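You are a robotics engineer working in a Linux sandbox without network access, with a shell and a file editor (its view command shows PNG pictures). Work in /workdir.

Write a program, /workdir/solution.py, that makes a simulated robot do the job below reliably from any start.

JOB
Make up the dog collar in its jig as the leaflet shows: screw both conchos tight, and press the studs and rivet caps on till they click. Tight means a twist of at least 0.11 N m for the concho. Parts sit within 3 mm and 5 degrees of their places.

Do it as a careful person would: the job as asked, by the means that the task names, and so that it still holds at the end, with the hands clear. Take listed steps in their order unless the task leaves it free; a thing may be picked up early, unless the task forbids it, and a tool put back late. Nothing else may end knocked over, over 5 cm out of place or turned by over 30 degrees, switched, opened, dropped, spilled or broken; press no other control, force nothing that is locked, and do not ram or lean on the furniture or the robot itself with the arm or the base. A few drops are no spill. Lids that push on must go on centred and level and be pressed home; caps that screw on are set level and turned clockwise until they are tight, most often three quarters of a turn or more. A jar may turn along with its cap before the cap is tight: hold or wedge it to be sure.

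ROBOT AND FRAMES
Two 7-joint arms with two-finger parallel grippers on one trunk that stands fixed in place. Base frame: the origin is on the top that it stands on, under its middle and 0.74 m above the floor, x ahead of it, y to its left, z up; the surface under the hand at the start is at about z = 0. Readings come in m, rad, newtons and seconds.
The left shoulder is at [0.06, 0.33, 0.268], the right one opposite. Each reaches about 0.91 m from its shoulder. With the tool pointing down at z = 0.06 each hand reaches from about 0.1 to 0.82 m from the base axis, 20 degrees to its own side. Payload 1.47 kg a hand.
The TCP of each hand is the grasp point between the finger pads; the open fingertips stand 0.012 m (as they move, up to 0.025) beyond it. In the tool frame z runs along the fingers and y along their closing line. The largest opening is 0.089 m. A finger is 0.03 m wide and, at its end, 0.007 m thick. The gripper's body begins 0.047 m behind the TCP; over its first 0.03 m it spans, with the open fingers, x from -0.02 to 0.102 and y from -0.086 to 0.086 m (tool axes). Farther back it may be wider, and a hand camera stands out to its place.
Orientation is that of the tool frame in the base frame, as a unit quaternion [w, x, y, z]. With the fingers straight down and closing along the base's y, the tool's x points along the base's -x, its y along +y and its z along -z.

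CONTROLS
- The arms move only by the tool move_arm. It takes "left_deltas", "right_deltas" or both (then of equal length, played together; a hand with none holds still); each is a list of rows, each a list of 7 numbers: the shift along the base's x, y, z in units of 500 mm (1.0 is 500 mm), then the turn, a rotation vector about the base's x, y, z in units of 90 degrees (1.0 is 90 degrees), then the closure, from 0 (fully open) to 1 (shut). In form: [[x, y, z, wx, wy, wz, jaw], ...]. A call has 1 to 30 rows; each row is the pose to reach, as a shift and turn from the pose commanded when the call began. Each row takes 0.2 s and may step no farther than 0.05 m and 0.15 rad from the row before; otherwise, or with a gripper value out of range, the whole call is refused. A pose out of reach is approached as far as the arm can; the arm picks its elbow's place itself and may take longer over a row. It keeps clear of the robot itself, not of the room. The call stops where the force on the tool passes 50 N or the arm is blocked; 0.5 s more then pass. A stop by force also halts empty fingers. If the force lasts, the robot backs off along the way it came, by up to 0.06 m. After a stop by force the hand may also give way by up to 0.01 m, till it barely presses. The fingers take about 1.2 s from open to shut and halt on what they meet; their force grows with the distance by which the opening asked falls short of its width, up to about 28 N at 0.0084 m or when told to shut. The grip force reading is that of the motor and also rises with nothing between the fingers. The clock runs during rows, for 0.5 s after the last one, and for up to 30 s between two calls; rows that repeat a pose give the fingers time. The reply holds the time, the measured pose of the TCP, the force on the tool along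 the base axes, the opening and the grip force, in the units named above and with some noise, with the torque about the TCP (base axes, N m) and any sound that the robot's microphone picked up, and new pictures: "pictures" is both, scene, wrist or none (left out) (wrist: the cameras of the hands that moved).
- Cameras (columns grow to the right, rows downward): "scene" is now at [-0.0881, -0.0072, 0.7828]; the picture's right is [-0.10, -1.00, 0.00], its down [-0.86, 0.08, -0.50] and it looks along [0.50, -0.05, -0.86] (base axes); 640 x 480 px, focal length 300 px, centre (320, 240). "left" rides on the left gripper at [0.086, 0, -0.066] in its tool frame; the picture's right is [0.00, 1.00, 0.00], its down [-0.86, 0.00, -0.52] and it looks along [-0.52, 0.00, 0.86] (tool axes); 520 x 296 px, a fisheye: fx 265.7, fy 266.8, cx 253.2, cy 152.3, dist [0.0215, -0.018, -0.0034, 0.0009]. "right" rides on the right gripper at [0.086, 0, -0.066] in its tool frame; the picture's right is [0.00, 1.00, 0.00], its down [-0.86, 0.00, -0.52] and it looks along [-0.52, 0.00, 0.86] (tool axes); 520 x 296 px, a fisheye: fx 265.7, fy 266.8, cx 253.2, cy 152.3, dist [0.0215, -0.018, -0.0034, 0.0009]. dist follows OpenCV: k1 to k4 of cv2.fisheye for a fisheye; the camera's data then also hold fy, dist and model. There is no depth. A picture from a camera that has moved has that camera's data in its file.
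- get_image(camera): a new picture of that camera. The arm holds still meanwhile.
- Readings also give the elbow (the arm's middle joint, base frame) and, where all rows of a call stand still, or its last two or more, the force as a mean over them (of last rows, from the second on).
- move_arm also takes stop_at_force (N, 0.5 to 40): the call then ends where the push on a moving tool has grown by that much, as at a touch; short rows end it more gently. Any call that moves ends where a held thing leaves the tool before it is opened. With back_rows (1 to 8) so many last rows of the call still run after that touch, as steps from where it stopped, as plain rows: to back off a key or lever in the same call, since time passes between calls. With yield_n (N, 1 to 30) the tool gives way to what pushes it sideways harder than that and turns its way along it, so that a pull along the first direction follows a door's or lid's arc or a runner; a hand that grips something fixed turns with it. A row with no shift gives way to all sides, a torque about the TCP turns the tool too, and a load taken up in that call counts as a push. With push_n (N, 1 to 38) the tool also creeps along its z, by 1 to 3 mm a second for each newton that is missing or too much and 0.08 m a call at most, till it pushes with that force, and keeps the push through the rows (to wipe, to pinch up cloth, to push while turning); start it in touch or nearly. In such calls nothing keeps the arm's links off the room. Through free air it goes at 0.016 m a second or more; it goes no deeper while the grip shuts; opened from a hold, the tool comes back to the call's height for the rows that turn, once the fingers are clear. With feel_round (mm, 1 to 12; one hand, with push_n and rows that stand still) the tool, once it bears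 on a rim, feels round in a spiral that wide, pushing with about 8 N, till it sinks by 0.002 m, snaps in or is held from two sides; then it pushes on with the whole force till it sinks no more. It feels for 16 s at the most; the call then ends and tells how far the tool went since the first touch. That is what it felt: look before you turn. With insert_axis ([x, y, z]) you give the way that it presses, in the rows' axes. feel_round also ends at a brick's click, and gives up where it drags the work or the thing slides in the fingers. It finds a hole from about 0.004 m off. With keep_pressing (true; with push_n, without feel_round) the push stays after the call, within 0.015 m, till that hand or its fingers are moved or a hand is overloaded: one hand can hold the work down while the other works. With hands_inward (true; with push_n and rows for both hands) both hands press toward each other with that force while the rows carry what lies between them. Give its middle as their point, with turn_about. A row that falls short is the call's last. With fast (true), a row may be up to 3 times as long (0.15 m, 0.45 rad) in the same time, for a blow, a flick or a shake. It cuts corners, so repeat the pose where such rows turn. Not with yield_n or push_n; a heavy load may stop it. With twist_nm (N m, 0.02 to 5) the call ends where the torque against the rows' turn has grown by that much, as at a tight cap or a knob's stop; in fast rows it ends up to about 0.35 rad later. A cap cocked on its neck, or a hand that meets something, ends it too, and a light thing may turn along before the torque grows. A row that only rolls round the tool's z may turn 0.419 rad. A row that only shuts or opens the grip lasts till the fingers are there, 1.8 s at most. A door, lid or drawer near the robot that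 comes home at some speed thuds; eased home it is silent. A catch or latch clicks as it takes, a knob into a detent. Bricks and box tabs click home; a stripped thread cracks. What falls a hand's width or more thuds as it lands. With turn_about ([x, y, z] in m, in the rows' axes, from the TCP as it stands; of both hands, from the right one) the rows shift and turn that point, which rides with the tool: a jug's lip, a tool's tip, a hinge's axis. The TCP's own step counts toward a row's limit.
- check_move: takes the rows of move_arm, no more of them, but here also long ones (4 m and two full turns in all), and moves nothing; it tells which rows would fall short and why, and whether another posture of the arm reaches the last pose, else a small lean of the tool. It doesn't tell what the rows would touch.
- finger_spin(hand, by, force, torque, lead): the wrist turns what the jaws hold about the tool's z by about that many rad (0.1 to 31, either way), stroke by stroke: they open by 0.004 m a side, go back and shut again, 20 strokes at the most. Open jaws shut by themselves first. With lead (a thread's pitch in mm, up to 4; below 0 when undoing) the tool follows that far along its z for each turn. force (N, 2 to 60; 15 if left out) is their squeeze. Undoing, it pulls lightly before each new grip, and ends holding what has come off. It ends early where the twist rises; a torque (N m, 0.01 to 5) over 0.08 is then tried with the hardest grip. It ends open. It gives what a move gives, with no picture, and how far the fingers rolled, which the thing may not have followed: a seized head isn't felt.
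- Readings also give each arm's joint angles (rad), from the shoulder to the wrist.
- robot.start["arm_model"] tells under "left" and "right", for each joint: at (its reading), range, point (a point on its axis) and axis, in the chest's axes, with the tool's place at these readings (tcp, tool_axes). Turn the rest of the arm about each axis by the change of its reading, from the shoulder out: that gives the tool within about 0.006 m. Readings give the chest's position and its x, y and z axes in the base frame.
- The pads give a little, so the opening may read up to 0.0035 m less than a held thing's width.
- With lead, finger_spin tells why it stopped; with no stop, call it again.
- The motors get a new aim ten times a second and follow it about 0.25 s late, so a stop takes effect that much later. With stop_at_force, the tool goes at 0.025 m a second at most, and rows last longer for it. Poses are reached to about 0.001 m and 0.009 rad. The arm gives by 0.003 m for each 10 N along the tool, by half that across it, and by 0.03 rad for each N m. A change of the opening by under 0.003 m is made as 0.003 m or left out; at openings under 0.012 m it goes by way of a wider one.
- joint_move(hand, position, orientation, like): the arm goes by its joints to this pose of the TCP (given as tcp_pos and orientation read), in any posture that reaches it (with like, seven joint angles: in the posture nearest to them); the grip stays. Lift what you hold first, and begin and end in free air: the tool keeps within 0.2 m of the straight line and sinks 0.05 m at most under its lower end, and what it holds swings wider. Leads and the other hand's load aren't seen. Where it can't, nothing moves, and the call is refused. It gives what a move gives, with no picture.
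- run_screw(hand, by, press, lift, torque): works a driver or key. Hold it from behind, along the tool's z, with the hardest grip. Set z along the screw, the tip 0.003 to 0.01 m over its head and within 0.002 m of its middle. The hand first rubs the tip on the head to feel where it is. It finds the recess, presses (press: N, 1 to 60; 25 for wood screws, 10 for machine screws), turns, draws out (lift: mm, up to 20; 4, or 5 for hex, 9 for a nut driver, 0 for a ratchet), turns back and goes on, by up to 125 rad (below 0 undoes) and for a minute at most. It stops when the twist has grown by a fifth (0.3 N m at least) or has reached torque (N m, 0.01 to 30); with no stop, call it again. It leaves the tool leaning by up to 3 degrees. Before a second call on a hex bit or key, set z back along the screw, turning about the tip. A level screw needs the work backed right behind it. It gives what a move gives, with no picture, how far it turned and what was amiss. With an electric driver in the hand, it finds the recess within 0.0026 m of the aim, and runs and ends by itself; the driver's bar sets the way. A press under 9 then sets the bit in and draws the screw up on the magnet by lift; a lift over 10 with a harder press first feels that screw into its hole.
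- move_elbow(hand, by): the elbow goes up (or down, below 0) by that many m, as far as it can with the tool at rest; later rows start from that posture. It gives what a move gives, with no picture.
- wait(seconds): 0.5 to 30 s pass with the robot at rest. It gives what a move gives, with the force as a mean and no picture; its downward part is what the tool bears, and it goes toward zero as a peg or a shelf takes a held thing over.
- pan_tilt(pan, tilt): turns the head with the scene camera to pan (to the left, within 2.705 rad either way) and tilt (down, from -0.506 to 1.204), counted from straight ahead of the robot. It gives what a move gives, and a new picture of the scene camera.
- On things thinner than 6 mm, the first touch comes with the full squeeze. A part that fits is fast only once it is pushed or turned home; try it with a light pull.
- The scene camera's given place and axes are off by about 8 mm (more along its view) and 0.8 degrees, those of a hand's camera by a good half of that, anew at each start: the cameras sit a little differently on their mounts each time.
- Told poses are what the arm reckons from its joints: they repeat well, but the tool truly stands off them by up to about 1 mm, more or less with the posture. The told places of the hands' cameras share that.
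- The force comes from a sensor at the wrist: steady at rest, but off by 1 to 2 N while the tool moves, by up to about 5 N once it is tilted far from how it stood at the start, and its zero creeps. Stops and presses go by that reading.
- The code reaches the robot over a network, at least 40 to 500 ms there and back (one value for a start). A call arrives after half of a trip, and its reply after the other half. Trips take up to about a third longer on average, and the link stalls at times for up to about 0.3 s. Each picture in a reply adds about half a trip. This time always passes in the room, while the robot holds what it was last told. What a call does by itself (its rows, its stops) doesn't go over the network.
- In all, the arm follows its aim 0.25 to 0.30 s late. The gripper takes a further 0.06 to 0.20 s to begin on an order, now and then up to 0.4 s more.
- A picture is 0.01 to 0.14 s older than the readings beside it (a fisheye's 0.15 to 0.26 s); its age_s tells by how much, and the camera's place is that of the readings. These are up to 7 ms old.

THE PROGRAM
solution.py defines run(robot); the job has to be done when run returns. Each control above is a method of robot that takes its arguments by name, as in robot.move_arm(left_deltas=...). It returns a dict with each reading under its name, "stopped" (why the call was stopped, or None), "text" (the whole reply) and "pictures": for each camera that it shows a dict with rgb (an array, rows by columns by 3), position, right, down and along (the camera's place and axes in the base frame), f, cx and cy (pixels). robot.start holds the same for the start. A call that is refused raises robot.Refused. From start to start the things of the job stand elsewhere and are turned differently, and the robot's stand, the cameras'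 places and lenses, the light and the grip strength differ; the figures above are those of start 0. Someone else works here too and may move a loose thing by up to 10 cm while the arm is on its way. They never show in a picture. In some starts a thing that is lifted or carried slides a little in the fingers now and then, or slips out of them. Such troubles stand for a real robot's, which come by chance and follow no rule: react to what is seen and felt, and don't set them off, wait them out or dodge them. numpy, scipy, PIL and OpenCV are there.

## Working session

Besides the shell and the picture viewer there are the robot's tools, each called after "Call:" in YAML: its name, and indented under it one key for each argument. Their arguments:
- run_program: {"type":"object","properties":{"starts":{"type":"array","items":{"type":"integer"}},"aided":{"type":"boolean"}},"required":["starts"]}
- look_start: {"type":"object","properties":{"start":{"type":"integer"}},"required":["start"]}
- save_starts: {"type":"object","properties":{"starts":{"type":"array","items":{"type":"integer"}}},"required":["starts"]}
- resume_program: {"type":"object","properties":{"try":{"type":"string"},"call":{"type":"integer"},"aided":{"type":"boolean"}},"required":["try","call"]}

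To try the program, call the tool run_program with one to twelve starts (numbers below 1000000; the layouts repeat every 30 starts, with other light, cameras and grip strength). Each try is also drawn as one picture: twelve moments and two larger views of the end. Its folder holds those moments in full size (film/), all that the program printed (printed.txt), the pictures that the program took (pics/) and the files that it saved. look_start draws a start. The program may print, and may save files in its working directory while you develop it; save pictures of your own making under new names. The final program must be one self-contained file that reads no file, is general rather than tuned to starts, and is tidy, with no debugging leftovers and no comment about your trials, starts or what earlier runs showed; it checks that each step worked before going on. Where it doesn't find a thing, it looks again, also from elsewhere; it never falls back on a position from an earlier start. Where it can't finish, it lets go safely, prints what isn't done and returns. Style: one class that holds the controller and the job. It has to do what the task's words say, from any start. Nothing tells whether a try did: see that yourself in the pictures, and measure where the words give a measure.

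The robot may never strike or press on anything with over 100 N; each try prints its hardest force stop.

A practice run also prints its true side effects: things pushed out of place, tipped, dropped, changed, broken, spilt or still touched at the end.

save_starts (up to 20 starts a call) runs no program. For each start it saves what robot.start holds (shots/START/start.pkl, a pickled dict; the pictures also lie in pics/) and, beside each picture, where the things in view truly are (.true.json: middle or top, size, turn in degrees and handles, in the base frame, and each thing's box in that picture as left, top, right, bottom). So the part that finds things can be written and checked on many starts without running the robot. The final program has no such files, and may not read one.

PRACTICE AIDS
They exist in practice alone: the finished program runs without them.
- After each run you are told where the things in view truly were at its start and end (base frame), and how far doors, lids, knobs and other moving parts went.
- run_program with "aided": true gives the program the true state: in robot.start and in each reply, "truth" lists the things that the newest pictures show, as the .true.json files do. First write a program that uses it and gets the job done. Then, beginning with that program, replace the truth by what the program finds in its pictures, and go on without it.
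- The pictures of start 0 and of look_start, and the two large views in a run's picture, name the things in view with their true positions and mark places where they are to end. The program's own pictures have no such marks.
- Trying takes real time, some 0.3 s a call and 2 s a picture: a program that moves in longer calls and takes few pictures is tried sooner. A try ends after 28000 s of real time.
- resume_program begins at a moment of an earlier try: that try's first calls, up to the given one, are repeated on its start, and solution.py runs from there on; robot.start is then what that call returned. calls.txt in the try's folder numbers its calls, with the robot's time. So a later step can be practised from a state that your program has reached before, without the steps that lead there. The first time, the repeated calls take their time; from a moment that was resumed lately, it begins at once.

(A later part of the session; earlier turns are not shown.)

```bash
cd /workdir && sed -n 1,330p solution.py
```

```text
"""Makes up the dog collar in its jig. Lengths are in millimetres, angles in radians."""
from itertools import compress
from types import SimpleNamespace

import cv2
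import numpy as np
from scipy.sparse.csgraph import dijkstra
from scipy.spatial.transform import Rotation

# The robot

HANDS = ('left', 'right')
UP = np.array([0.0, 0.0, 1.0])
FULL_OPENING = 89.0
JOINT_COMPLIANCE = 1.2e-6
TOOL_COMPLIANCE = 0.22
TIME_ALLOWED = 6000
# The fingers are set this far over a grip, where they clear the tallest thing on the bench.
HOVER = 50 * UP
# In one move by the joints the hand strays no farther than this from the straight line.
BOW = 175
ELBOW_SWING = 1.2
# Elbow swing, forearm roll and wrist bend from which postures are sought; a wrist bent back reaches nearer the base.
ARM_SEEDS = [(0, 0, 0.7), (0, 1.3, 1.35), (0, -1.3, 1.35), (0.8, 0, 0.7), (-0.8, 0, 0.7),
             (0, 2.9, -0.7), (0, -2.9, -0.7)]
JOINT_MARGINS = (0.1, 0.1, 0.1, 0.02, 0.02, 0.1, 0.1)
# Both arms fold up to park; the right one, with no wall beside it, then turns its shoulder away from the jig.
FOLDED = (-0.88, -0.82, 0.0, 2.64, 0.0, 1.32)
PARKING = {'left': [FOLDED], 'right': [FOLDED, (-2.4, 0.2, 0.0, 1.4, 0.0, 1.54)]}
PARKED_RADIUS = {'left': 190, 'right': 150}
CAMERA_OFFSET = np.array([0.0, -39.4, -101.6])
CAMERA_AXES = np.array([[0, 1, 0], [-0.8559, 0, -0.5172], [-0.5172, 0, 0.8559]]).T

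# The jig, in the frame of its board: the buckle lies toward +y.

BOARD_SIZE = (117.5, 329.5)
BOARD_TOP = 12.0
STRAP_TOP = 20.0
COLLAR = (-70.0, 12.0)
# From the buckle on: place along the strap, letter on the leaflet, height of the tip.
POSTS = [(166, 'C', 29.0), (134, 'D', 25.3), (96, 'B', 28.0), (58, 'D', 25.3), (24, 'A', 27.5),
         (-24, 'A', 27.5), (-58, 'D', 25.3), (-96, 'B', 28.0), (-134, 'D', 25.3), (-166, 'D', 25.3)]
# By letter: what goes on the post, and the thickness of what lies under it on the strap.
FASTENERS = {'A': ('cap', 2), 'B': ('concho', 3), 'C': ('stud', 4), 'D': ('stud', 0)}
TIGHT = 0.15
# Wooden blocks and rests: x, y, half length, half width, top.
BLOCKS = [(x, y, 4, 14, 16) for x in (-93.5, -46.5) for y in (-213, 12, 217)]
RESTS = [(83, -115, 23, 5, 22), (83, 115, 23, 5, 22), (8, 58, 16, 3, 21), (8, 92, 16, 3, 21)]
# The dark end of the collar that the strap leaves bare, in the same form; it looks much like the tab.
BARE_END = (-70, 238, 20, 26, 17)
# Whatever else stands on the board, in the form that clearance() takes.
FIXTURES = [(0, 0, 0, *BOARD_SIZE, 0, BOARD_TOP), (-70, 2, 0, 19, 300, 0, 16.5), (-70, 260, 0, 25, 32, 0, 23),
            (8, -100, 0, 0, 0, 7, 24), (8, -160, 0, 0, 0, 7, 24), (80.5, 262, 0, 7, 16, 0, 21)]
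# Room left for the walls, and for the tools and boxes that stand farther along the bench.
SURROUNDINGS = [(670, 0, 0, 300, 1500, 0, 1500), (0, 1150, 0, 1500, 300, 0, 1500)] + [
    (0, side * (start + 300), 0, 600, 300, 0, top) for side in (-1, 1) for start, top in ((475, 45), (600, 120))]

# Rings of the turned things, bore first: height from the middle, radius, weight as a crease, weight as a spot.
PROFILES = {
    'stud': [(-9, 3, 0, 1), (-9, 6.8, 0.7, 0), (-2.5, 6.8, 0.4, 0), (-1, 6.8, 0, 0), (9, 1.4, 0, 2)],
    'cap': [(-6, 3, 0, 1.5), (-6, 6.3, 0.7, 0), (0.5, 6.3, 0.3, 0), (2.5, 6.1, 0, 0), (4.6, 4.4, 0, 0),
            (5.9, 1.6, 0, 0)],
    'concho': [(-7, 3.2, 0, 1.5), (-7, 12.5, 0.7, 0), (1.7, 12.5, 0.7, 0), (3.8, 6.6, 1, 0), (6.6, 3, 0, 0)],
    'spool': [(-22, 18.5, 0, 0), (22, 18.5, 1, 0), (22, 7, 1, 0)]}
# Tilts in degrees at which they rest on a flat top, and at which they may lean on something.
RESTING_TILTS = {'stud': (0, 90, 119), 'cap': (0, 89), 'concho': (0, 90, 164, 180), 'spool': (0,)}
LEANING_TILTS = {'stud': (45, 150), 'cap': (45, 135, 180), 'concho': (33, 60, 130), 'spool': ()}
# Leans of the hand at which a part may be set down.
LEANS = np.radians(np.arange(-20, 69, 4))
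# Holds on a flat part: its offset along the tool's x, the fingertips' depth below it, and the hand's lean.
# Level fingertips ride over a thin part on a bare top; their corners catch it.
HOLDS = np.array([(offset, sink, 0) for offset in (0, -9, 9) for sink in (2.5, 1.2)]
                 + [(-12.5, -0.3, 0.25), (12.5, -0.3, -0.25)])
# Offsets along the tool's x and y at which a hole is felt for.
SEARCH = [(0, 0), (1.1, 0), (-1.1, 0), (0, 1.1), (0, -1.1), (2.2, 0), (-2.2, 0),
          (1.2, 1.2), (-1.2, 1.2), (-1.2, -1.2), (1.2, -1.2)]

# Colours as log ratios of red and of blue to green, with their spread.
TINTS = {'board': [(-0.35, 0.3, 0.25)], 'paper': [(0.06, -0.08, 0.1)], 'strap': [(0.43, -0.62, 0.16)],
         'plate': [(0.25, -1.1, 0.4)], 'rosette': [(0.88, -0.12, 0.3)], 'tab': [(0.27, -0.16, 0.14)],
         'cap': [(0.25, -1.05, 0.3)], 'stud': [(0.04, -0.05, 0.13)],
         'concho': [(0.04, -0.05, 0.13), (-0.85, -0.05, 0.25)]}
# Mixes of red, green and blue in which a thing outshines what lies around it.
TONES = {'bright': (1, 0, 0), 'dark': (0, -0.5, -0.5), 'red': (1, -1, 0), 'yellow': (-0.6, 1.3, -0.7)}
# Edge strengths are kept as whole multiples of one in this many, to save memory.
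EDGE_UNIT = 2000


# Geometry. A pose is (x, y, z, yaw, roll, pitch); most functions take stacks of their arguments.

def rotation(vector):
    return Rotation.from_rotvec(vector).as_matrix()


def unit(vectors):
    return vectors / (np.linalg.norm(vectors, axis=-1, keepdims=True) + 1e-9)


def tilted(tilt, yaw):
    return np.stack(np.broadcast_arrays(np.sin(tilt) * np.cos(yaw), np.sin(tilt) * np.sin(yaw), np.cos(tilt)), -1)


def at_height(point, z):
    return np.array([point[0], point[1], z], float)


def apart(one, other):
    """Distance in plan."""
    return np.linalg.norm(np.asarray(one)[..., :2] - np.asarray(other)[..., :2], axis=-1)


def lattice(*ranges):
    return np.stack(np.meshgrid(*ranges, indexing='ij'), -1).reshape(-1, len(ranges)).astype(float)


def frame(poses):
    return Rotation.from_euler('ZXY', np.asarray(poses)[..., 3:]).as_matrix()


def placed(points, poses):
    poses = np.asarray(poses, float)
    moved = np.reshape(points, (-1, 3)) @ frame(poses).swapaxes(-1, -2) + poses[..., None, :3]
    return moved.reshape(poses.shape[:-1] + np.shape(points))


def placed_prisms(prisms, pose):
    prisms = np.array(prisms, float)
    middles = placed(prisms[:, [0, 1, 6]], pose)
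    return np.c_[middles[:, :2], prisms[:, 2] + pose[3], prisms[:, 3:6], middles[:, 2]]


def bow(path):
    """How far a path strays from the straight stretch between its ends."""
    chord = path[-1] - path[0]
    shares = np.clip((path - path[0]) @ chord / (chord @ chord + 1e-6), 0, 1)
    return np.linalg.norm(path - path[0] - np.outer(shares, chord), axis=1).max()


def tool_axes(heading, lean=0.0):
    """Fingers down with the camera side toward heading; a lean raises that side."""
    return (rotation(np.multiply.outer(heading, UP)) @ np.diag([1.0, -1.0, -1.0])
            @ rotation(np.multiply.outer(lean, [0.0, 1.0, 0.0])))


def fingertip(opening):
    """How far the fingertips stand beyond the TCP."""
    return np.sqrt(55.0 ** 2 - (opening / 2 - 8.5) ** 2) - 29.6


def finger_corner(opening, lean):
    """How far the fingers of a leaning hand reach below the TCP."""
    return 15 * np.abs(np.sin(lean)) + fingertip(opening) * np.cos(lean)


def hand_shape(openings):
    """Balls (x, y, z, radius) in the tool frame that cover the hand."""
    across = np.linspace(-15, 15, 7)
    finger = np.vstack([lattice(across, [0, 3.7, 7.5], [0], [0]), lattice(across, [0, 12], [-14], [0]),
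                        lattice([-10, 0, 10], [6, 20], [-42], [9]), lattice([-10, 10], [32], [-74, -94], [14])])
    body = np.vstack([lattice([-10, 10], [-40, -20, 20, 40], [-52, -72], [14]),
                      lattice([35, 55, 75, 92], [-18, 0, 18], [-57, -77], [16]),
                      lattice([0], [0], [-110, -140, -170, -200, -230], [52])])
    finger = finger + np.stack(np.broadcast_arrays(0, openings / 2, fingertip(openings), 0), -1)[..., None, :]
    return np.concatenate([finger, finger * [1, -1, 1, 1], np.broadcast_to(body, finger.shape[:-2] + body.shape)], -2)


def beside(points, prism):
    """Distance in plan from an upright prism (x, y, yaw, half length, half width, rounding, top); inside below 0."""
    x, y, yaw, length, width, radius, _ = prism
    dx, dy = points[..., 0] - x, points[..., 1] - y
    along = np.abs(dx * np.cos(yaw) + dy * np.sin(yaw)) - length
    across = np.abs(dy * np.cos(yaw) - dx * np.sin(yaw)) - width
    return np.hypot(np.maximum(along, 0), np.maximum(across, 0)) + np.minimum(np.maximum(along, across), 0) - radius


def clearance(points, radii, prisms):
    """Least gap, up to 40, between balls (..., n, 3) and prisms.

    Heights are known better than places, so a gap under a bare point counts sixfold.
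    """
    gaps = np.full(points.shape[:-1], 40.0) + radii
    scale = np.where(np.asarray(radii) > 0, 1.0, 6.0)
    low, high = points.reshape(-1, 3).min(0), points.reshape(-1, 3).max(0)
    for prism in prisms:
        if beside((low + high) / 2, prism) < apart(low, high) / 2 + 40 + np.max(radii):
            above = np.maximum(points[..., 2] - prism[6], 0) * scale
            gaps = np.minimum(gaps, np.hypot(np.maximum(beside(points, prism), 0), above))
    return (gaps - radii).min(-1)


def hand_gap(positions, axes, openings, prisms):
    shape = hand_shape(openings).astype(np.float32)
    points = np.asarray(positions)[:, None] + shape[..., :3] @ np.asarray(axes).swapaxes(-1, -2)
    return clearance(points.astype(np.float32), shape[..., 3], np.float32(prisms))


def extent(kind, axes, toward):
    """How far a turned thing reaches from its middle in a direction."""
    height, radius, _, _ = np.array(PROFILES[kind], float).T
    cos = np.sum(axes * toward, -1)[..., None]
    return np.max(height * cos + radius * np.sqrt(np.maximum(1 - cos ** 2, 0)), -1)


def footprint(part):
    """The prism round a turned thing."""
    yaw = np.arctan2(part.axis[1], part.axis[0])
    ahead, left, behind, top = extent(part.kind, part.axis, tilted(np.pi / 2 * np.array([1, 1, 1, 0]),
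                                                                   yaw + np.pi / 2 * np.arange(4)))
    rounding = min(ahead, left) * part.axis[2] ** 4
    return (*(part.centre + tilted(np.pi / 2, yaw) * (ahead - behind) / 2)[:2], yaw,
            (ahead + behind) / 2 - rounding, left - rounding, rounding, part.centre[2] + top)


def landing(kind, centres, axes, widths, leans):
    """The TCP's height at which a part, given in the tool frame, is let go at a lean, and how badly it lands.

    Best it lands upright; on its side it is half way there.
    """
    down = tilted(leans, np.pi)
    lowest = np.sum(centres * down, -1) + extent(kind, axes, down)
    corner = finger_corner(widths, leans) + 0.7
    tilt = np.degrees(np.arccos(np.clip(-np.sum(axes * down, -1), -1, 1)))
    cost = np.minimum(0.04 * tilt + 0.5 * np.maximum(tilt - 25, 0), 12 + 0.3 * np.abs(tilt - 90))
    return np.maximum(lowest, corner), cost + 2 * np.maximum(corner - lowest, 0) + 0.5 * np.abs(leans)


def grounds(point, prisms):
    """Heights of the tops that a thing near a point may rest on."""
    prisms = prisms[prisms[:, 6] < 27]
    inside, tops = np.array([beside(np.asarray(point), prism) for prism in prisms]), prisms[:, 6]
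    return np.unique(tops[(inside < 8) & (tops >= tops[inside < -14].max())])


# Outlines: short segments (n, 2, 3) that keep the thing on their left.

def polyline(corners, z, step):
    runs = [np.linspace(a, b, int(np.ceil(apart(a, b) / step)) + 1) for a, b in zip(corners, corners[1:])]
    return np.insert(np.vstack([np.stack([run[:-1], run[1:]], 1) for run in runs]), 2, z, axis=2)


def rectangle(x, y, half_x, half_y, z, step=5.0):
    return polyline(np.array([[1, 1], [-1, 1], [-1, -1], [1, -1], [1, 1]]) * [half_x, half_y] + [x, y], z, step)


def circle(y, radius, count):
    """Round a disc, or with a negative count round a hole."""
    angles = np.linspace(0, 2 * np.pi, abs(count) + 1) * np.sign(count)
    corners = tilted(np.pi / 2, angles) * radius / np.cos(np.pi / count) + [0, y, 0]
    return np.stack([corners[:-1], corners[1:]], 1)


def drawing(tone, rim, skirt, holes=()):
    """A flat thing's edges; where its side shows, the rim appears lower by the skirt."""
    segments = np.vstack([rim, *(circle(y, 2.8, -8) for y in holes)])
    return SimpleNamespace(tone=tone, rim=rim, segments=segments, skirt=skirt * (np.arange(len(segments)) < len(rim)))


def joined(*models):
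    """One drawing from pairs of a drawing and its place."""
    return SimpleNamespace(tone=models[0][0].tone, skirt=np.concatenate([model.skirt for model, _ in models]),
                           segments=np.vstack([model.segments + place for model, place in models]))


def wood():
    return drawing('bright', np.vstack([rectangle(*block, 4) for block in BLOCKS + RESTS]), 2)


def leaflet_card():
    """The lower edges of the leaflet, from the middle of its foot."""
    return drawing('bright', polyline(np.array([[170, 210], [0, 210], [0, -210], [170, -210]]), 0, 20), 0)


def make_flat(name, post):
    """A flat part that goes over the posts, with its places on the board (of its top) and the ways to grip it.

    A grip is the heading of the hand, the width, and the place of the pads along the part.
    """
    x, y = COLLAR
    quarter, eighths = np.pi / 2, np.arange(8) * np.pi / 4
    if name == 'strap':
        flat = SimpleNamespace(
            look=drawing('bright', rectangle(0, 0, 16.5, 200, 0, 10), 1.7, [place for place, _, _ in POSTS]),
            thickness=3.5, rack=(83, 0, 25.5), seat=(x, y, STRAP_TOP), turns=(0, np.pi),
            prisms=[(0, 0, 0, 16.5, 200, 0, 0)],
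            grips=lattice([quarter, -quarter], [33], [0, -25, 25, -50, 50, -80, 80]))
    elif name == 'plate':
        flat = SimpleNamespace(
            look=drawing('yellow', rectangle(0, 0, 11, 36.3, 0), 1, (-24, 24)),
            thickness=2, rack=(8, 75, 23), seat=(x, y, STRAP_TOP + 2), turns=(0, np.pi),
            prisms=[(0, 0, 0, 11, 36.3, 0, 0)],
            grips=np.vstack([lattice([0, np.pi], [72.6], [0]), lattice([quarter, -quarter], [22], [0, -24, 24])]))
    elif name == 'rosette':
        flat = SimpleNamespace(
            look=drawing('red', circle(0, 17.5, 24), 2.5, [0]),
            thickness=3, rack=(8, -100 if post > 0 else -160, 24), seat=(x, y + post, STRAP_TOP + 3), turns=eighths,
            prisms=[(0, 0, 0, 0, 0, 18, 0)], grips=lattice(eighths, [35.5], [0]))
    else:
        flat = SimpleNamespace(
            look=drawing('dark', polyline(np.array([[-11, 10], [-11, -20], [11, -20], [11, 10]]), 0, 3), 4),
            thickness=4, rack=(80.5, 262, 25), seat=(x, y + post + 10, STRAP_TOP + 4), turns=[0],
            prisms=[(0, 0, 0, 11, 20, 0, 0), (0, 15, 0, 14, 3, 0, 26)],
            grips=np.vstack([lattice([quarter, -quarter], [22], [-14]), lattice([0, np.pi], [40], [0])]))
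    flat.name, flat.pose, flat.done = name, None, False
    # The changes of pose that move its rim by a millimetre.
    half_x, half_y, _ = np.abs(flat.look.rim).max((0, 1))
    flat.sway = np.array([1, 1, 1, (name != 'rosette') / half_y, 1 / half_y, 1 / half_x])
    return flat


def contour(kind, centres, axes, eye, count):
    """Segments and weights of the outline, and of the bright spots, that turned things show to an eye."""
    height, radius, crease, spot = np.array(PROFILES[kind], float).T
    outward = unit(np.c_[np.r_[-1, -np.diff(radius), 1], np.r_[0, np.diff(height), 0]])
    sight = unit(eye - centres)
    cos = np.sum(sight * axes, -1)[:, None]
    sin = np.sqrt(np.maximum(1 - cos ** 2, 1e-9))
    near = (sight - cos * axes) / sin
    frames = np.stack([near, np.cross(axes, near), axes], 1)
    rings = np.vstack(np.multiply.outer(radius, circle(0, 1, count)) + np.outer(height, UP)[:, None, None])
    bearings = (np.arange(count) + 0.5) * 2 * np.pi / count
    facing = np.clip(0.5 + 6 * ((cos * outward[:, 0])[..., None]
                                + (sin * outward[:, 1])[..., None] * np.cos(bearings)), 0, 1)
    below, above = facing[:, :-1], facing[:, 1:]
    shown = np.abs(below - above) + below * above * crease[:, None]
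    spots = np.where(height[:, None] < 0, below, above) * spot[:, None] * np.abs(cos[..., None])
    grazing = -cos * outward[1:-1, 0] / (sin * outward[1:-1, 1] + 1e-6)
    turn = np.arccos(np.clip(grazing, -1, 1))[..., None, None, None] * np.array([1, -1])[:, None, None]
    shares = np.array([[0, 1], [1, 2], [2, 3]]) / 3
    r, h = (value[:-1, None, None, None] + np.diff(value)[:, None, None, None] * shares for value in (radius, height))
    limbs = np.stack(np.broadcast_arrays(r * np.cos(turn), r * np.sin(turn), h), -1).reshape(len(cos), -1, 2, 3)
```

```bash
cd /workdir && ls runs | tail -15; ls runs/040_*252* ; df -h /workdir | tail -1
```

```text
039_start250
039_start251
039_start262
040_start252
040_start253
040_start254
040_start255
040_start257
040_start258
040_start259
040_start260
040_start261
040_start263
040_start264
040_start269
calls.txt
film.png
printed.txt
solution.py
/dev/vda        252G  2.4G   79G   3% /
```

Call:
run_program:
  starts: [265,266,267,268,270,271,272,273,274,275,276,277]
  aided: false

```text
start 265: the program ran to its end; ended at 1525 s after 643 calls; force stops 0; side effects: none; picture: runs/041_start265/film.png
truly, at the start (base frame, m): tan face strap middle [0.363, -0.055, 0.024], turned -90.0 degrees; brass collar plate middle [0.288, 0.02, 0.022], turned -90.0 degrees; red rosette middle [0.288, -0.155, 0.023], turned -90.0 degrees; red rosette middle [0.288, -0.215, 0.023], turned -90.0 degrees; lead ring tab middle [0.361, 0.207, 0.036], turned -90.0 degrees; rivet cap middle [0.408, 0.028, 0.006], turned 63.0 degrees; rivet cap middle [0.424, 0.198, 0.006], turned 52.0 degrees; concho middle [0.421, -0.051, 0.007], turned 154.0 degrees; concho middle [0.363, -0.329, 0.019], turned 1.0 degrees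; cone stud middle [0.286, 0.288, 0.007], turned -111.0 degrees; cone stud middle [0.419, 0.162, 0.007], turned -159.0 degrees; cone stud middle [0.415, 0.067, 0.007], turned 31.0 degrees; cone stud middle [0.284, -0.301, 0.019], turned -111.0 degrees; cone stud middle [0.371, -0.276, 0.019], turned 43.0 degrees; cone stud middle [0.234, -0.382, 0.019], turned -156.0 degrees; collar leaflet middle [0.577, -0.132, 0.133], turned -88.0 degrees
truly, at the end (base frame, m): tan face strap middle [0.21, -0.042, 0.018], turned -90.0 degrees; brass collar plate middle [0.209, -0.042, 0.021], turned -90.0 degrees; red rosette middle [0.21, 0.053, 0.021], turned -90.0 degrees; red rosette middle [0.21, -0.138, 0.021], turned -90.0 degrees; lead ring tab middle [0.211, 0.133, 0.034], turned -90.0 degrees; rivet cap middle [0.21, -0.019, 0.028], turned -24.0 degrees; rivet cap middle [0.21, -0.067, 0.028], turned -18.0 degrees; concho middle [0.21, 0.053, 0.029], turned 47.0 degrees; concho middle [0.21, -0.139, 0.029], turned 107.0 degrees; cone stud middle [0.21, 0.015, 0.029], turned -85.0 degrees; cone stud middle [0.21, -0.101, 0.029], turned -148.0 degrees; cone stud middle [0.21, -0.209, 0.029], turned -99.0 degrees; folded orange t-shirt middle [0.113, 0.716, 0.029], turned -89.0 degrees; folded orange t-shirt middle [0.13, 0.721, 0.009], turned -91.0 degrees; orange t-shirt middle [0.536, 0.753, 0.048], its own corners (two of the hem, then the upper outer ends) [[0.443, 0.745, 0.007], [0.547, 0.771, 0.006], [0.456, 0.627, 0.016], [0.468, 0.812, 0.005]], the middle of its top edge [0.646, 0.721, 0.008], 12% lying open; washing box middle [0.545, 0.73, 0.043], turned -90.0 degrees
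Setback: the stud is not where it was expected.
The collar is made up.

start 266: the program ran to its end; ended at 1709 s after 662 calls; force stops 0; side effects: none; picture: runs/041_start266/film.png
truly, at the start (base frame, m): tan face strap middle [0.363, -0.055, 0.024], turned -90.0 degrees; brass collar plate middle [0.288, 0.02, 0.022], turned -90.0 degrees; red rosette middle [0.288, -0.155, 0.023], turned -90.0 degrees; red rosette middle [0.288, -0.215, 0.023], turned -90.0 degrees; lead ring tab middle [0.361, 0.207, 0.036], turned -90.0 degrees; rivet cap middle [0.285, 0.158, 0.018], turned 38.0 degrees; rivet cap middle [0.309, -0.1, 0.018], turned 52.0 degrees; concho middle [0.419, -0.001, 0.007], turned -78.0 degrees; concho middle [0.293, -0.355, 0.019], turned -157.0 degrees; cone stud middle [0.349, 0.286, 0.007], turned 108.0 degrees; cone stud middle [0.323, 0.179, 0.019], turned -126.0 degrees; cone stud middle [0.439, 0.054, 0.007], turned -112.0 degrees; cone stud middle [0.365, -0.396, 0.007], turned -98.0 degrees; cone stud middle [0.243, -0.404, 0.007], turned 114.0 degrees; cone stud middle [0.305, -0.304, 0.019], turned -55.0 degrees; collar leaflet middle [0.559, 0.003, 0.133], turned -93.0 degrees
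truly, at the end (base frame, m): tan face strap middle [0.21, -0.043, 0.018], turned -90.0 degrees; brass collar plate middle [0.211, -0.044, 0.021], turned -90.0 degrees; red rosette middle [0.21, 0.053, 0.021], turned -91.0 degrees; red rosette middle [0.21, -0.139, 0.021], turned -90.0 degrees; lead ring tab middle [0.211, 0.132, 0.034], turned -90.0 degrees; rivet cap middle [0.21, -0.067, 0.028], turned 15.0 degrees; rivet cap middle [0.21, -0.019, 0.028], turned 55.0 degrees; concho middle [0.21, 0.053, 0.029], turned -169.0 degrees; concho middle [0.21, -0.139, 0.029], turned -43.0 degrees; cone stud middle [0.21, 0.015, 0.029], turned -161.0 degrees; cone stud middle [0.21, -0.209, 0.029], turned 51.0 degrees; cone stud middle [0.21, -0.101, 0.029], turned -172.0 degrees; folded orange t-shirt middle [0.113, 0.716, 0.029], turned -89.0 degrees; folded orange t-shirt middle [0.13, 0.721, 0.009], turned -91.0 degrees; orange t-shirt middle [0.536, 0.753, 0.048], its own corners (two of the hem, then the upper outer ends) [[0.443, 0.745, 0.007], [0.547, 0.771, 0.006], [0.456, 0.627, 0.016], [0.468, 0.812, 0.005]], the middle of its top edge [0.646, 0.721, 0.008], 12% lying open; washing box middle [0.545, 0.73, 0.043], turned -90.0 degrees
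Setback: the stud has been moved.
Setback: the stud is not where it was expected.
The collar is made up.

start 267: the program ran to its end; ended at 1644 s after 712 calls; force stops 0; side effects: none; picture: runs/041_start267/film.png
truly, at the start (base frame, m): tan face strap middle [0.413, -0.005, 0.024], turned -90.0 degrees; brass collar plate middle [0.338, 0.07, 0.022], turned -90.0 degrees; red rosette middle [0.338, -0.105, 0.023], turned -90.0 degrees; red rosette middle [0.338, -0.165, 0.023], turned -90.0 degrees; lead ring tab middle [0.411, 0.257, 0.036], turned -90.0 degrees; rivet cap middle [0.489, 0.054, 0.006], turned -1.0 degrees; rivet cap middle [0.481, 0.114, 0.006], turned -111.0 degrees; concho middle [0.489, -0.085, 0.007], turned -78.0 degrees; concho middle [0.267, -0.372, 0.007], turned -112.0 degrees; cone stud middle [0.315, 0.343, 0.007], turned 116.0 degrees; cone stud middle [0.459, 0.155, 0.007], turned -61.0 degrees; cone stud middle [0.502, 0.252, 0.007], turned -133.0 degrees; cone stud middle [0.377, -0.35, 0.009], turned -117.0 degrees; cone stud middle [0.418, -0.317, 0.019], turned 113.0 degrees; cone stud middle [0.343, -0.221, 0.019], turned 126.0 degrees; collar board middle [0.33, -0.005, 0.013], turned -90.0 degrees
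truly, at the end (base frame, m): tan face strap middle [0.259, 0.008, 0.018], turned -90.0 degrees; brass collar plate middle [0.26, 0.008, 0.021], turned -90.0 degrees; red rosette middle [0.259, 0.103, 0.021], turned -90.0 degrees; red rosette middle [0.26, -0.089, 0.021], turned -81.0 degrees; lead ring tab middle [0.26, 0.184, 0.034], turned -90.0 degrees; rivet cap middle [0.26, 0.031, 0.028], turned -31.0 degrees; rivet cap middle [0.26, -0.017, 0.028], turned 150.0 degrees; concho middle [0.26, 0.103, 0.029], turned -160.0 degrees; concho middle [0.26, -0.089, 0.029], turned -9.0 degrees; cone stud middle [0.26, 0.065, 0.029], turned 12.0 degrees; cone stud middle [0.26, -0.051, 0.029], turned 54.0 degrees; cone stud middle [0.26, -0.159, 0.029], turned 142.0 degrees; folded orange t-shirt middle [0.164, 0.766, 0.029], turned -89.0 degrees; folded orange t-shirt middle [0.181, 0.771, 0.009], turned -91.0 degrees
Setback: the part slipped out of the fingers.
Setback: the part slipped out of the fingers.
Setback: the stud is not where it was expected.
The collar is made up.

start 268: the program ran to its end; ended at 1509 s after 696 calls; force stops 0; side effects: none; picture: runs/041_start268/film.png
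truly, at the start (base frame, m): tan face strap middle [0.413, -0.105, 0.024], turned -90.0 degrees; brass collar plate middle [0.338, -0.03, 0.022], turned -90.0 degrees; red rosette middle [0.338, -0.205, 0.023], turned -90.0 degrees; red rosette middle [0.338, -0.265, 0.023], turned -90.0 degrees; lead ring tab middle [0.411, 0.157, 0.036], turned -90.0 degrees; rivet cap middle [0.464, -0.042, 0.006], turned -95.0 degrees; rivet cap middle [0.472, -0.26, 0.006], turned -164.0 degrees; concho middle [0.493, -0.212, 0.007], turned 177.0 degrees; concho middle [0.405, -0.47, 0.007], turned 157.0 degrees; cone stud middle [0.315, 0.245, 0.007], turned 48.0 degrees; cone stud middle [0.466, 0.087, 0.007], turned -178.0 degrees; cone stud middle [0.336, 0.133, 0.019], turned -13.0 degrees; cone stud middle [0.411, -0.36, 0.019], turned 103.0 degrees; cone stud middle [0.34, -0.392, 0.019], turned -90.0 degrees; cone stud middle [0.298, -0.453, 0.007], turned 94.0 degrees; collar leaflet middle [0.612, -0.111, 0.133], turned -88.0 degrees
truly, at the end (base frame, m): tan face strap middle [0.26, -0.092, 0.018], turned -90.0 degrees; brass collar plate middle [0.259, -0.093, 0.021], turned -90.0 degrees; red rosette middle [0.261, 0.003, 0.021], turned -90.0 degrees; red rosette middle [0.26, -0.189, 0.021], turned -90.0 degrees; lead ring tab middle [0.261, 0.083, 0.034], turned -90.0 degrees; rivet cap middle [0.26, -0.069, 0.028], turned 178.0 degrees; rivet cap middle [0.26, -0.117, 0.028], turned -171.0 degrees; concho middle [0.26, 0.003, 0.029], turned -174.0 degrees; concho middle [0.26, -0.189, 0.029], turned 136.0 degrees; cone stud middle [0.26, -0.035, 0.029], turned 68.0 degrees; cone stud middle [0.26, -0.151, 0.029], turned -36.0 degrees; cone stud middle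 [0.26, -0.259, 0.029], turned -102.0 degrees; folded orange t-shirt middle [0.163, 0.666, 0.029], turned -89.0 degrees; folded orange t-shirt middle [0.18, 0.671, 0.009], turned -91.0 degrees
Setback: the part slipped out of the fingers.
The collar is made up.

start 270: the program ran to its end; ended at 1500 s after 666 calls; force stops 0; side effects: none; picture: runs/041_start270/film.png
truly, at the start (base frame, m): tan face strap middle [0.363, -0.055, 0.024], turned -90.0 degrees; brass collar plate middle [0.288, 0.02, 0.022], turned -90.0 degrees; red rosette middle [0.288, -0.155, 0.023], turned -90.0 degrees; red rosette middle [0.288, -0.215, 0.023], turned -90.0 degrees; lead ring tab middle [0.361, 0.207, 0.036], turned -90.0 degrees; rivet cap middle [0.412, -0.116, 0.006], turned 85.0 degrees; rivet cap middle [0.32, 0.012, 0.018], turned 167.0 degrees; concho middle [0.412, 0.069, 0.007], turned -167.0 degrees; concho middle [0.393, -0.396, 0.013], turned 108.0 degrees; cone stud middle [0.365, 0.292, 0.006], turned 19.0 degrees; cone stud middle [0.321, 0.04, 0.019], turned -9.0 degrees; cone stud middle [0.317, 0.109, 0.019], turned 178.0 degrees; cone stud middle [0.408, -0.35, 0.007], turned 123.0 degrees; cone stud middle [0.391, -0.294, 0.019], turned 97.0 degrees; cone stud middle [0.325, -0.267, 0.019], turned -73.0 degrees; collar leaflet middle [0.565, 0.056, 0.133], turned -89.0 degrees
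truly, at the end (base frame, m): tan face strap middle [0.209, -0.043, 0.018], turned -90.0 degrees; brass collar plate middle [0.209, -0.042, 0.021], turned -90.0 degrees; red rosette middle [0.209, 0.053, 0.021], turned -90.0 degrees; red rosette middle [0.209, -0.14, 0.021], turned -89.0 degrees; lead ring tab middle [0.208, 0.132, 0.034], turned -89.0 degrees; rivet cap middle [0.21, -0.067, 0.028], turned 3.0 degrees; rivet cap middle [0.21, -0.019, 0.028], turned -98.0 degrees; concho middle [0.209, 0.053, 0.029], turned 84.0 degrees; concho middle [0.21, -0.139, 0.029], turned -24.0 degrees; cone stud middle [0.209, 0.015, 0.029], turned 124.0 degrees; cone stud middle [0.209, 0.091, 0.029], turned -144.0 degrees; cone stud middle [0.209, 0.123, 0.033], turned 2.0 degrees; cone stud middle [0.21, -0.209, 0.029], turned 30.0 degrees; cone stud middle [0.21, -0.101, 0.029], turned -160.0 degrees; folded orange t-shirt middle [0.113, 0.716, 0.029], turned -89.0 degrees; folded orange t-shirt middle [0.13, 0.721, 0.009], turned -91.0 degrees
The collar is made up.

start 271: the program ran to its end; ended at 6013 s after 3104 calls; force stops 0; side effects: none; picture: runs/041_start271/film.png
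truly, at the start (base frame, m): tan face strap middle [0.363, -0.055, 0.024], turned -90.0 degrees; brass collar plate middle [0.288, 0.02, 0.022], turned -90.0 degrees; red rosette middle [0.288, -0.155, 0.023], turned -90.0 degrees; red rosette middle [0.288, -0.215, 0.023], turned -90.0 degrees; lead ring tab middle [0.361, 0.207, 0.036], turned -90.0 degrees; rivet cap middle [0.441, 0.093, 0.006], turned -99.0 degrees; rivet cap middle [0.305, 0.113, 0.018], turned 4.0 degrees; concho middle [0.425, -0.187, 0.007], turned 152.0 degrees; concho middle [0.266, -0.314, 0.019], turned -10.0 degrees; cone stud middle [0.375, 0.254, 0.019], turned -11.0 degrees; cone stud middle [0.428, -0.049, 0.007], turned -93.0 degrees; cone stud middle [0.433, -0.137, 0.007], turned 134.0 degrees; cone stud middle [0.258, -0.257, 0.019], turned -89.0 degrees; cone stud middle [0.279, -0.377, 0.019], turned 65.0 degrees; cone stud middle [0.22, -0.375, 0.019], turned -162.0 degrees; collar leaflet middle [0.583, -0.07, 0.133], turned -92.0 degrees
truly, at the end (base frame, m): tan face strap middle [0.21, -0.044, 0.02], turned -90.0 degrees; brass collar plate middle [0.21, -0.044, 0.022], turned -90.0 degrees; red rosette middle [0.225, -0.157, 0.017], turned -93.0 degrees; red rosette middle [0.21, 0.052, 0.022], turned -20.0 degrees; lead ring tab middle [0.209, 0.133, 0.035], turned -90.0 degrees; rivet cap middle [0.21, -0.068, 0.029], turned -78.0 degrees; rivet cap middle [0.21, -0.021, 0.029], turned -14.0 degrees; concho middle [0.21, 0.052, 0.03], turned -114.0 degrees; concho middle [0.266, -0.314, 0.019], turned -10.0 degrees; cone stud middle [0.21, 0.122, 0.033], turned 124.0 degrees; cone stud middle [0.21, 0.09, 0.03], turned 164.0 degrees; cone stud middle [0.21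, 0.013, 0.03], turned 136.0 degrees; cone stud middle [0.21, -0.102, 0.031], turned -71.0 degrees; cone stud middle [0.21, -0.21, 0.032], turned -75.0 degrees; cone stud middle [0.21, -0.178, 0.032], turned 9.0 degrees; folded orange t-shirt middle [0.113, 0.716, 0.029], turned -89.0 degrees
ost 7 is not fast.
Setback: the stud on post 7 is not fast.
Setback: the stud on post 9 is not fast.
Setback: the stud on post 9 is not fast.
Setback: the stud on post 9 is not fast.
Setback: the stud on post 9 is not fast.
Setback: the stud on post 9 is not fast.
Setback: the stud on post 9 is not fast.
Setback: the stud on post 9 is not fast.
Setback: the stud on post 9 is not fast.
Setback: the stud on post 9 is not fast.
Setback: the stud on post 9 is not fast.
Setback: the stud on post 9 is not fast.
Setback: the stud on post 9 is not fast.
Setback: the stud on post 9 is not fast.
Setback: the stud on post 9 is not fast.
Setback: the stud on post 9 is not fast.
Setback: the stud on post 10 is not fast.
Setback: the stud on post 10 is not fast.
Setback: the stud on post 10 is not fast.
Setback: the stud on post 10 is not fast.
Setback: the stud on post 10 is not fast.
Setback: the stud on post 10 is not fast.
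Setback: the stud on post 10 is not fast.
Setback: the stud on post 10 is not fast.
Setback: the stud on post 10 is not fast.
Setback: the stud on post 10 is not fast.
Setback: the stud on post 10 is not fast.
Setback: the stud on post 10 is not fast.
Setback: the stud on post 10 is not fast.
Setback: the stud on post 10 is not fast.
Setback: the stud on post 10 is not fast.
Setback: the cap on post 6 is not fast.
Setback: the cap on post 6 is not fast.
Setback: the cap on post 6 is not fast.
Setback: the cap on post 6 is not fast.
Setback: the cap on post 6 is not fast.
Setback: the cap on post 6 is not fast.
Setback: the cap on post 6 is not fast.
Setback: the cap on post 6 is not fast.
Setback: the cap on post 6 is not fast.
Setback: the cap on post 6 is not fast.
Setback: the cap on post 6 is not fast.
Setback: the cap on post 6 is not fast.
Setback: the cap on post 6 is not fast.
Setback: the cap on post 6 is not fast.
Setback: the cap on post 6 is not fast.
Setback: the cap on post 6 is not fast.
Setback: the rosette has been moved.
Setback: the rosette is not to be seen.
Setback: the rosette is not to be seen.
Setback: the rosette is not to be seen.
Setback: the rosette is not to be seen.
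Setback: the rosette is not to be seen.
Setback: the rosette is not to be seen.
Setback: the rosette is not to be seen.
Setback: the rosette is not to be seen.
Setback: the rosette is not to be seen.
Setback: the stud on post 4 is not fast.
Not done: rosette, stud on post 4, cap on post 6, stud on post 7, concho on post 8, stud on post 9, stud on post 10.

start 272: the program ran to its end; ended at 1808 s after 749 calls; force stops 0; side effects: none; picture: runs/041_start272/film.png
truly, at the start (base frame, m): tan face strap middle [0.363, -0.055, 0.024], turned -90.0 degrees; brass collar plate middle [0.288, 0.02, 0.022], turned -90.0 degrees; red rosette middle [0.288, -0.155, 0.023], turned -90.0 degrees; red rosette middle [0.288, -0.215, 0.023], turned -90.0 degrees; lead ring tab middle [0.361, 0.207, 0.036], turned -90.0 degrees; rivet cap middle [0.411, -0.046, 0.006], turned -87.0 degrees; rivet cap middle [0.413, 0.017, 0.006], turned -143.0 degrees; concho middle [0.409, -0.166, 0.012], turned -92.0 degrees; concho middle [0.27, -0.368, 0.019], turned -93.0 degrees; cone stud middle [0.213, 0.266, 0.019], turned -79.0 degrees; cone stud middle [0.288, 0.19, 0.021], turned 90.0 degrees; cone stud middle [0.429, 0.188, 0.007], turned -36.0 degrees; cone stud middle [0.422, -0.273, 0.006], turned -3.0 degrees; cone stud middle [0.394, -0.397, 0.007], turned -22.0 degrees; cone stud middle [0.267, -0.331, 0.019], turned 25.0 degrees; collar leaflet middle [0.572, 0.033, 0.133], turned -89.0 degrees
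truly, at the end (base frame, m): tan face strap middle [0.209, -0.044, 0.018], turned -90.0 degrees; brass collar plate middle [0.209, -0.044, 0.021], turned -90.0 degrees; red rosette middle [0.21, 0.053, 0.021], turned -90.0 degrees; red rosette middle [0.209, -0.139, 0.021], turned -90.0 degrees; lead ring tab middle [0.209, 0.132, 0.034], turned -90.0 degrees; rivet cap middle [0.21, -0.067, 0.028], turned -173.0 degrees; rivet cap middle [0.21, -0.019, 0.028], turned -49.0 degrees; concho middle [0.21, -0.139, 0.029], turned -128.0 degrees; concho middle [0.21, 0.053, 0.029], turned -110.0 degrees; cone stud middle [0.21, 0.091, 0.029], turned 155.0 degrees; cone stud middle [0.21, 0.123, 0.033], turned 177.0 degrees; cone stud middle [0.21, 0.015, 0.029], turned -156.0 degrees; cone stud middle [0.209, -0.177, 0.029], turned 153.0 degrees; cone stud middle [0.209, -0.209, 0.029], turned 115.0 degrees; cone stud middle [0.21, -0.101, 0.029], turned -82.0 degrees; folded orange t-shirt middle [0.114, 0.716, 0.029], turned -89.0 degrees
Setback: the part slipped out of the fingers.
Setback: the part slipped out of the fingers.
Setback: the stud is not where it was expected.
The collar is made up.

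start 273: the program ran to its end; ended at 1809 s after 666 calls; force stops 0; side effects: none; picture: runs/041_start273/film.png
truly, at the start (base frame, m): tan face strap middle [0.363, -0.055, 0.024], turned -90.0 degrees; brass collar plate middle [0.288, 0.02, 0.022], turned -90.0 degrees; red rosette middle [0.288, -0.155, 0.023], turned -90.0 degrees; red rosette middle [0.288, -0.215, 0.023], turned -90.0 degrees; lead ring tab middle [0.361, 0.207, 0.036], turned -90.0 degrees; rivet cap middle [0.461, 0.203, 0.006], turned -157.0 degrees; rivet cap middle [0.413, 0.086, 0.006], turned 100.0 degrees; concho middle [0.439, -0.082, 0.007], turned 102.0 degrees; concho middle [0.395, -0.405, 0.007], turned -67.0 degrees; cone stud middle [0.426, 0.271, 0.007], turned -137.0 degrees; cone stud middle [0.408, 0.155, 0.007], turned -72.0 degrees; cone stud middle [0.305, 0.097, 0.019], turned 32.0 degrees; cone stud middle [0.271, -0.257, 0.019], turned -179.0 degrees; cone stud middle [0.224, -0.45, 0.007], turned -114.0 degrees; cone stud middle [0.319, -0.298, 0.019], turned -122.0 degrees; collar leaflet middle [0.55, -0.109, 0.133], turned -90.0 degrees
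truly, at the end (base frame, m): tan face strap middle [0.209, -0.044, 0.018], turned -90.0 degrees; brass collar plate middle [0.209, -0.043, 0.021], turned -90.0 degrees; red rosette middle [0.209, 0.053, 0.021], turned -90.0 degrees; red rosette middle [0.21, -0.14, 0.021], turned -90.0 degrees; lead ring tab middle [0.21, 0.132, 0.034], turned -89.0 degrees; concho middle [0.209, 0.053, 0.029], turned 18.0 degrees; concho middle [0.209, -0.139, 0.029], turned -24.0 degrees; cone stud middle [0.209, -0.209, 0.029], turned 144.0 degrees; folded orange t-shirt middle [0.113, 0.716, 0.029], turned -89.0 degrees; folded orange t-shirt middle [0.13, 0.721, 0.009], turned -91.0 degrees; orange t-shirt middle [0.536, 0.753, 0.048], its own corners (two of the hem, then the upper outer ends) [[0.443, 0.745, 0.007], [0.547, 0.771, 0.006], [0.456, 0.627, 0.016], [0.468, 0.812, 0.005]], the middle of its top edge [0.646, 0.721, 0.008], 12% lying open; washing box middle [0.545, 0.73, 0.043], turned -90.0 degrees
Setback: no hand can get there.
The collar is made up.

start 274: the program ran to its end; ended at 1392 s after 625 calls; force stops 0; side effects: none; picture: runs/041_start274/film.png
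truly, at the start (base frame, m): tan face strap middle [0.413, -0.005, 0.024], turned -90.0 degrees; brass collar plate middle [0.338, 0.07, 0.022], turned -90.0 degrees; red rosette middle [0.338, -0.105, 0.023], turned -90.0 degrees; red rosette middle [0.338, -0.165, 0.023], turned -90.0 degrees; lead ring tab middle [0.411, 0.257, 0.036], turned -90.0 degrees; rivet cap middle [0.502, -0.107, 0.006], turned 18.0 degrees; rivet cap middle [0.366, 0.173, 0.018], turned -132.0 degrees; concho middle [0.36, -0.005, 0.019], turned -164.0 degrees; concho middle [0.458, -0.254, 0.013], turned 40.0 degrees; cone stud middle [0.265, 0.336, 0.006], turned 145.0 degrees; cone stud middle [0.458, 0.161, 0.007], turned 73.0 degrees; cone stud middle [0.499, 0.014, 0.007], turned -44.0 degrees; cone stud middle [0.465, -0.312, 0.009], turned -19.0 degrees; cone stud middle [0.41, -0.295, 0.019], turned -137.0 degrees; cone stud middle [0.4, -0.255, 0.021], turned 90.0 degrees; collar leaflet middle [0.627, 0.008, 0.133], turned -95.0 degrees
truly, at the end (base frame, m): tan face strap middle [0.259, 0.007, 0.018], turned -90.0 degrees; brass collar plate middle [0.259, 0.006, 0.021], turned -90.0 degrees; red rosette middle [0.259, 0.103, 0.021], turned -93.0 degrees; red rosette middle [0.259, -0.09, 0.021], turned -93.0 degrees; lead ring tab middle [0.258, 0.182, 0.034], turned -90.0 degrees; rivet cap middle [0.259, -0.017, 0.028], turned 42.0 degrees; concho middle [0.259, 0.103, 0.029], turned -167.0 degrees; concho middle [0.259, -0.089, 0.029], turned -59.0 degrees; cone stud middle [0.259, -0.127, 0.029], turned 117.0 degrees; cone stud middle [0.259, -0.051, 0.029], turned -110.0 degrees; cone stud middle [0.259, -0.159, 0.029], turned 132.0 degrees; folded orange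 t-shirt middle [0.164, 0.766, 0.029], turned -89.0 degrees; folded orange t-shirt middle [0.181, 0.771, 0.009], turned -91.0 degrees
The collar is made up.

start 275: the program ran to its end; ended at 1552 s after 634 calls; force stops 0; side effects: none; picture: runs/041_start275/film.png
truly, at the start (base frame, m): tan face strap middle [0.413, -0.005, 0.024], turned -90.0 degrees; brass collar plate middle [0.338, 0.07, 0.022], turned -90.0 degrees; red rosette middle [0.338, -0.105, 0.023], turned -90.0 degrees; red rosette middle [0.338, -0.165, 0.023], turned -90.0 degrees; lead ring tab middle [0.411, 0.257, 0.036], turned -90.0 degrees; rivet cap middle [0.474, -0.088, 0.006], turned 31.0 degrees; rivet cap middle [0.344, 0.252, 0.018], turned -39.0 degrees; concho middle [0.472, 0.065, 0.007], turned 29.0 degrees; concho middle [0.405, -0.258, 0.019], turned 166.0 degrees; cone stud middle [0.425, 0.31, 0.019], turned 55.0 degrees; cone stud middle [0.371, 0.22, 0.019], turned -71.0 degrees; cone stud middle [0.469, 0.224, 0.007], turned -108.0 degrees; cone stud middle [0.338, -0.351, 0.007], turned -98.0 degrees; cone stud middle [0.382, -0.359, 0.007], turned -175.0 degrees; cone stud middle [0.463, -0.211, 0.007], turned -73.0 degrees; collar leaflet middle [0.59, -0.012, 0.133], turned -91.0 degrees
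truly, at the end (base frame, m): tan face strap middle [0.26, 0.008, 0.018], turned -90.0 degrees; brass collar plate middle [0.259, 0.007, 0.021], turned -90.0 degrees; red rosette middle [0.26, 0.103, 0.021], turned -90.0 degrees; red rosette middle [0.26, -0.089, 0.021], turned -91.0 degrees; lead ring tab middle [0.26, 0.183, 0.034], turned -90.0 degrees; rivet cap middle [0.26, 0.031, 0.028], turned -27.0 degrees; rivet cap middle [0.26, -0.017, 0.028], turned -119.0 degrees; concho middle [0.26, 0.103, 0.029], turned -66.0 degrees; concho middle [0.26, -0.089, 0.029], turned 176.0 degrees; cone stud middle [0.26, 0.065, 0.029], turned -9.0 degrees; cone stud middle [0.26, -0.159, 0.029], turned 68.0 degrees; cone stud middle [0.26, -0.051, 0.029], turned 98.0 degrees; folded orange t-shirt middle [0.163, 0.766, 0.029], turned -89.0 degrees; folded orange t-shirt middle [0.18, 0.771, 0.009], turned -91.0 degrees
Setback: the fingers did not close on the part as planned.
Setback: the cap is not where it was expected.
The collar is made up.

start 276: the program ran to its end; ended at 1571 s after 689 calls; force stops 0; side effects: none; picture: runs/041_start276/film.png
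truly, at the start (base frame, m): tan face strap middle [0.413, -0.005, 0.024], turned -90.0 degrees; brass collar plate middle [0.338, 0.07, 0.022], turned -90.0 degrees; red rosette middle [0.338, -0.105, 0.023], turned -90.0 degrees; red rosette middle [0.338, -0.165, 0.023], turned -90.0 degrees; lead ring tab middle [0.411, 0.257, 0.036], turned -90.0 degrees; rivet cap middle [0.48, -0.064, 0.006], turned -92.0 degrees; rivet cap middle [0.464, -0.149, 0.006], turned 7.0 degrees; concho middle [0.488, 0.112, 0.007], turned -64.0 degrees; concho middle [0.46, -0.272, 0.007], turned -38.0 degrees; cone stud middle [0.461, 0.334, 0.007], turned 38.0 degrees; cone stud middle [0.486, 0.171, 0.007], turned -121.0 degrees; cone stud middle [0.337, 0.247, 0.019], turned 113.0 degrees; cone stud middle [0.337, -0.351, 0.006], turned -8.0 degrees; cone stud middle [0.372, -0.304, 0.019], turned 159.0 degrees; cone stud middle [0.358, -0.355, 0.007], turned 94.0 degrees; cream sewing spool middle [0.37, -0.43, 0.022], turned -90.0 degrees
truly, at the end (base frame, m): tan face strap middle [0.259, 0.007, 0.018], turned -90.0 degrees; brass collar plate middle [0.259, 0.007, 0.021], turned -90.0 degrees; red rosette middle [0.259, 0.103, 0.021], turned -93.0 degrees; red rosette middle [0.259, -0.089, 0.021], turned -90.0 degrees; lead ring tab middle [0.259, 0.182, 0.034], turned -90.0 degrees; rivet cap middle [0.26, -0.017, 0.028], turned -36.0 degrees; rivet cap middle [0.26, 0.031, 0.028], turned 119.0 degrees; concho middle [0.26, 0.103, 0.029], turned -91.0 degrees; concho middle [0.26, -0.089, 0.029], turned 49.0 degrees; cone stud middle [0.26, 0.065, 0.029], turned -154.0 degrees; cone stud middle [0.26, 0.141, 0.029], turned -31.0 degrees; cone stud middle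 [0.26, 0.173, 0.033], turned 27.0 degrees; cone stud middle [0.26, -0.159, 0.029], turned 40.0 degrees; cone stud middle [0.26, -0.051, 0.029], turned 67.0 degrees; folded orange t-shirt middle [0.163, 0.766, 0.029], turned -89.0 degrees; folded orange t-shirt middle [0.18, 0.771, 0.009], turned -91.0 degrees
Setback: the fingers did not close on the part as planned.
Setback: the cap is not where it was expected.
Setback: no hand can get there.
Setback: no hand can get there.
The collar is made up.

start 277: the program ran to its end; ended at 1642 s after 774 calls; force stops 0; side effects: none; picture: runs/041_start277/film.png
truly, at the start (base frame, m): tan face strap middle [0.363, -0.105, 0.024], turned -90.0 degrees; brass collar plate middle [0.288, -0.03, 0.022], turned -90.0 degrees; red rosette middle [0.288, -0.205, 0.023], turned -90.0 degrees; red rosette middle [0.288, -0.265, 0.023], turned -90.0 degrees; lead ring tab middle [0.361, 0.157, 0.036], turned -90.0 degrees; rivet cap middle [0.405, 0.152, 0.006], turned 18.0 degrees; rivet cap middle [0.46, -0.213, 0.006], turned 75.0 degrees; concho middle [0.423, 0.042, 0.007], turned -137.0 degrees; concho middle [0.351, -0.392, 0.019], turned 37.0 degrees; cone stud middle [0.277, 0.241, 0.007], turned 159.0 degrees; cone stud middle [0.437, -0.159, 0.007], turned 39.0 degrees; cone stud middle [0.429, -0.069, 0.007], turned 159.0 degrees; cone stud middle [0.248, -0.452, 0.007], turned -178.0 degrees; cone stud middle [0.337, -0.453, 0.009], turned -97.0 degrees; cone stud middle [0.38, -0.334, 0.019], turned -155.0 degrees; collar leaflet middle [0.586, -0.009, 0.133], turned -89.0 degrees
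truly, at the end (base frame, m): tan face strap middle [0.21, -0.092, 0.018], turned -90.0 degrees; brass collar plate middle [0.21, -0.093, 0.021], turned -91.0 degrees; red rosette middle [0.21, 0.003, 0.021], turned -90.0 degrees; red rosette middle [0.21, -0.189, 0.021], turned -87.0 degrees; lead ring tab middle [0.21, 0.083, 0.034], turned -90.0 degrees; rivet cap middle [0.21, -0.117, 0.028], turned -9.0 degrees; rivet cap middle [0.21, -0.069, 0.028], turned 40.0 degrees; concho middle [0.21, 0.003, 0.029], turned -101.0 degrees; concho middle [0.21, -0.189, 0.029], turned 26.0 degrees; cone stud middle [0.21, 0.073, 0.033], turned -26.0 degrees; cone stud middle [0.21, -0.035, 0.029], turned 176.0 degrees; cone stud middle [0.21, 0.041, 0.029], turned -47.0 degrees; cone stud middle [0.21, -0.259, 0.029], turned 37.0 degrees; cone stud middle [0.21, -0.151, 0.029], turned -19.0 degrees; folded orange t-shirt middle [0.113, 0.666, 0.029], turned -89.0 degrees; folded orange t-shirt middle [0.13, 0.671, 0.009], turned -91.0 degrees
Setback: the fingers did not close on the part as planned.
Setback: the cap is not where it was expected.
Setback: the part slipped out of the fingers.
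Setback: the part slipped out of the fingers.
The collar is made up.
```

```bash
cd /workdir && uniq -c runs/041_start271/printed.txt && ls runs/041_start271 && ls runs/041_start271/pics | wc -l && head -c 6000 runs/041_start271/calls.txt | cut -c1-160 | head -20
```

```text
      1 Setback: the part slipped out of the fingers.
      1 Setback: no hand can get there.
      1 Setback: the part slipped out of the fingers.
     12 Setback: the cap on post 5 is not fast.
     16 Setback: the cap on post 6 is not fast.
      2 Setback: the rosette has been moved.
      9 Setback: the rosette is not to be seen.
     15 Setback: the stud on post 4 is not fast.
     15 Setback: the stud on post 7 is not fast.
     15 Setback: the stud on post 9 is not fast.
     15 Setback: the stud on post 10 is not fast.
     16 Setback: the cap on post 6 is not fast.
      1 Setback: the rosette has been moved.
      9 Setback: the rosette is not to be seen.
      1 Setback: the stud on post 4 is not fast.
      1 Not done: rosette, stud on post 4, cap on post 6, stud on post 7, concho on post 8, stud on post 9, stud on post 10.
calls.txt
film
film.png
pics
printed.txt
solution.py
1028
1 1.2 s move_arm
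2 3.5 s move_arm
3 6.3 s joint_move
4 9.7 s joint_move
5 13.2 s joint_move
6 14.5 s pan_tilt
7 22.6 s joint_move
8 23.8 s move_arm
9 26.7 s joint_move
10 27.9 s move_arm
11 30.8 s joint_move
12 32.0 s move_arm
13 34.9 s joint_move
14 36.1 s move_arm
15 39.2 s joint_move
16 40.4 s move_arm
17 42.1 s joint_move
18 43.3 s move_arm
19 45.6 s joint_move
20 47.6 s move_arm
```

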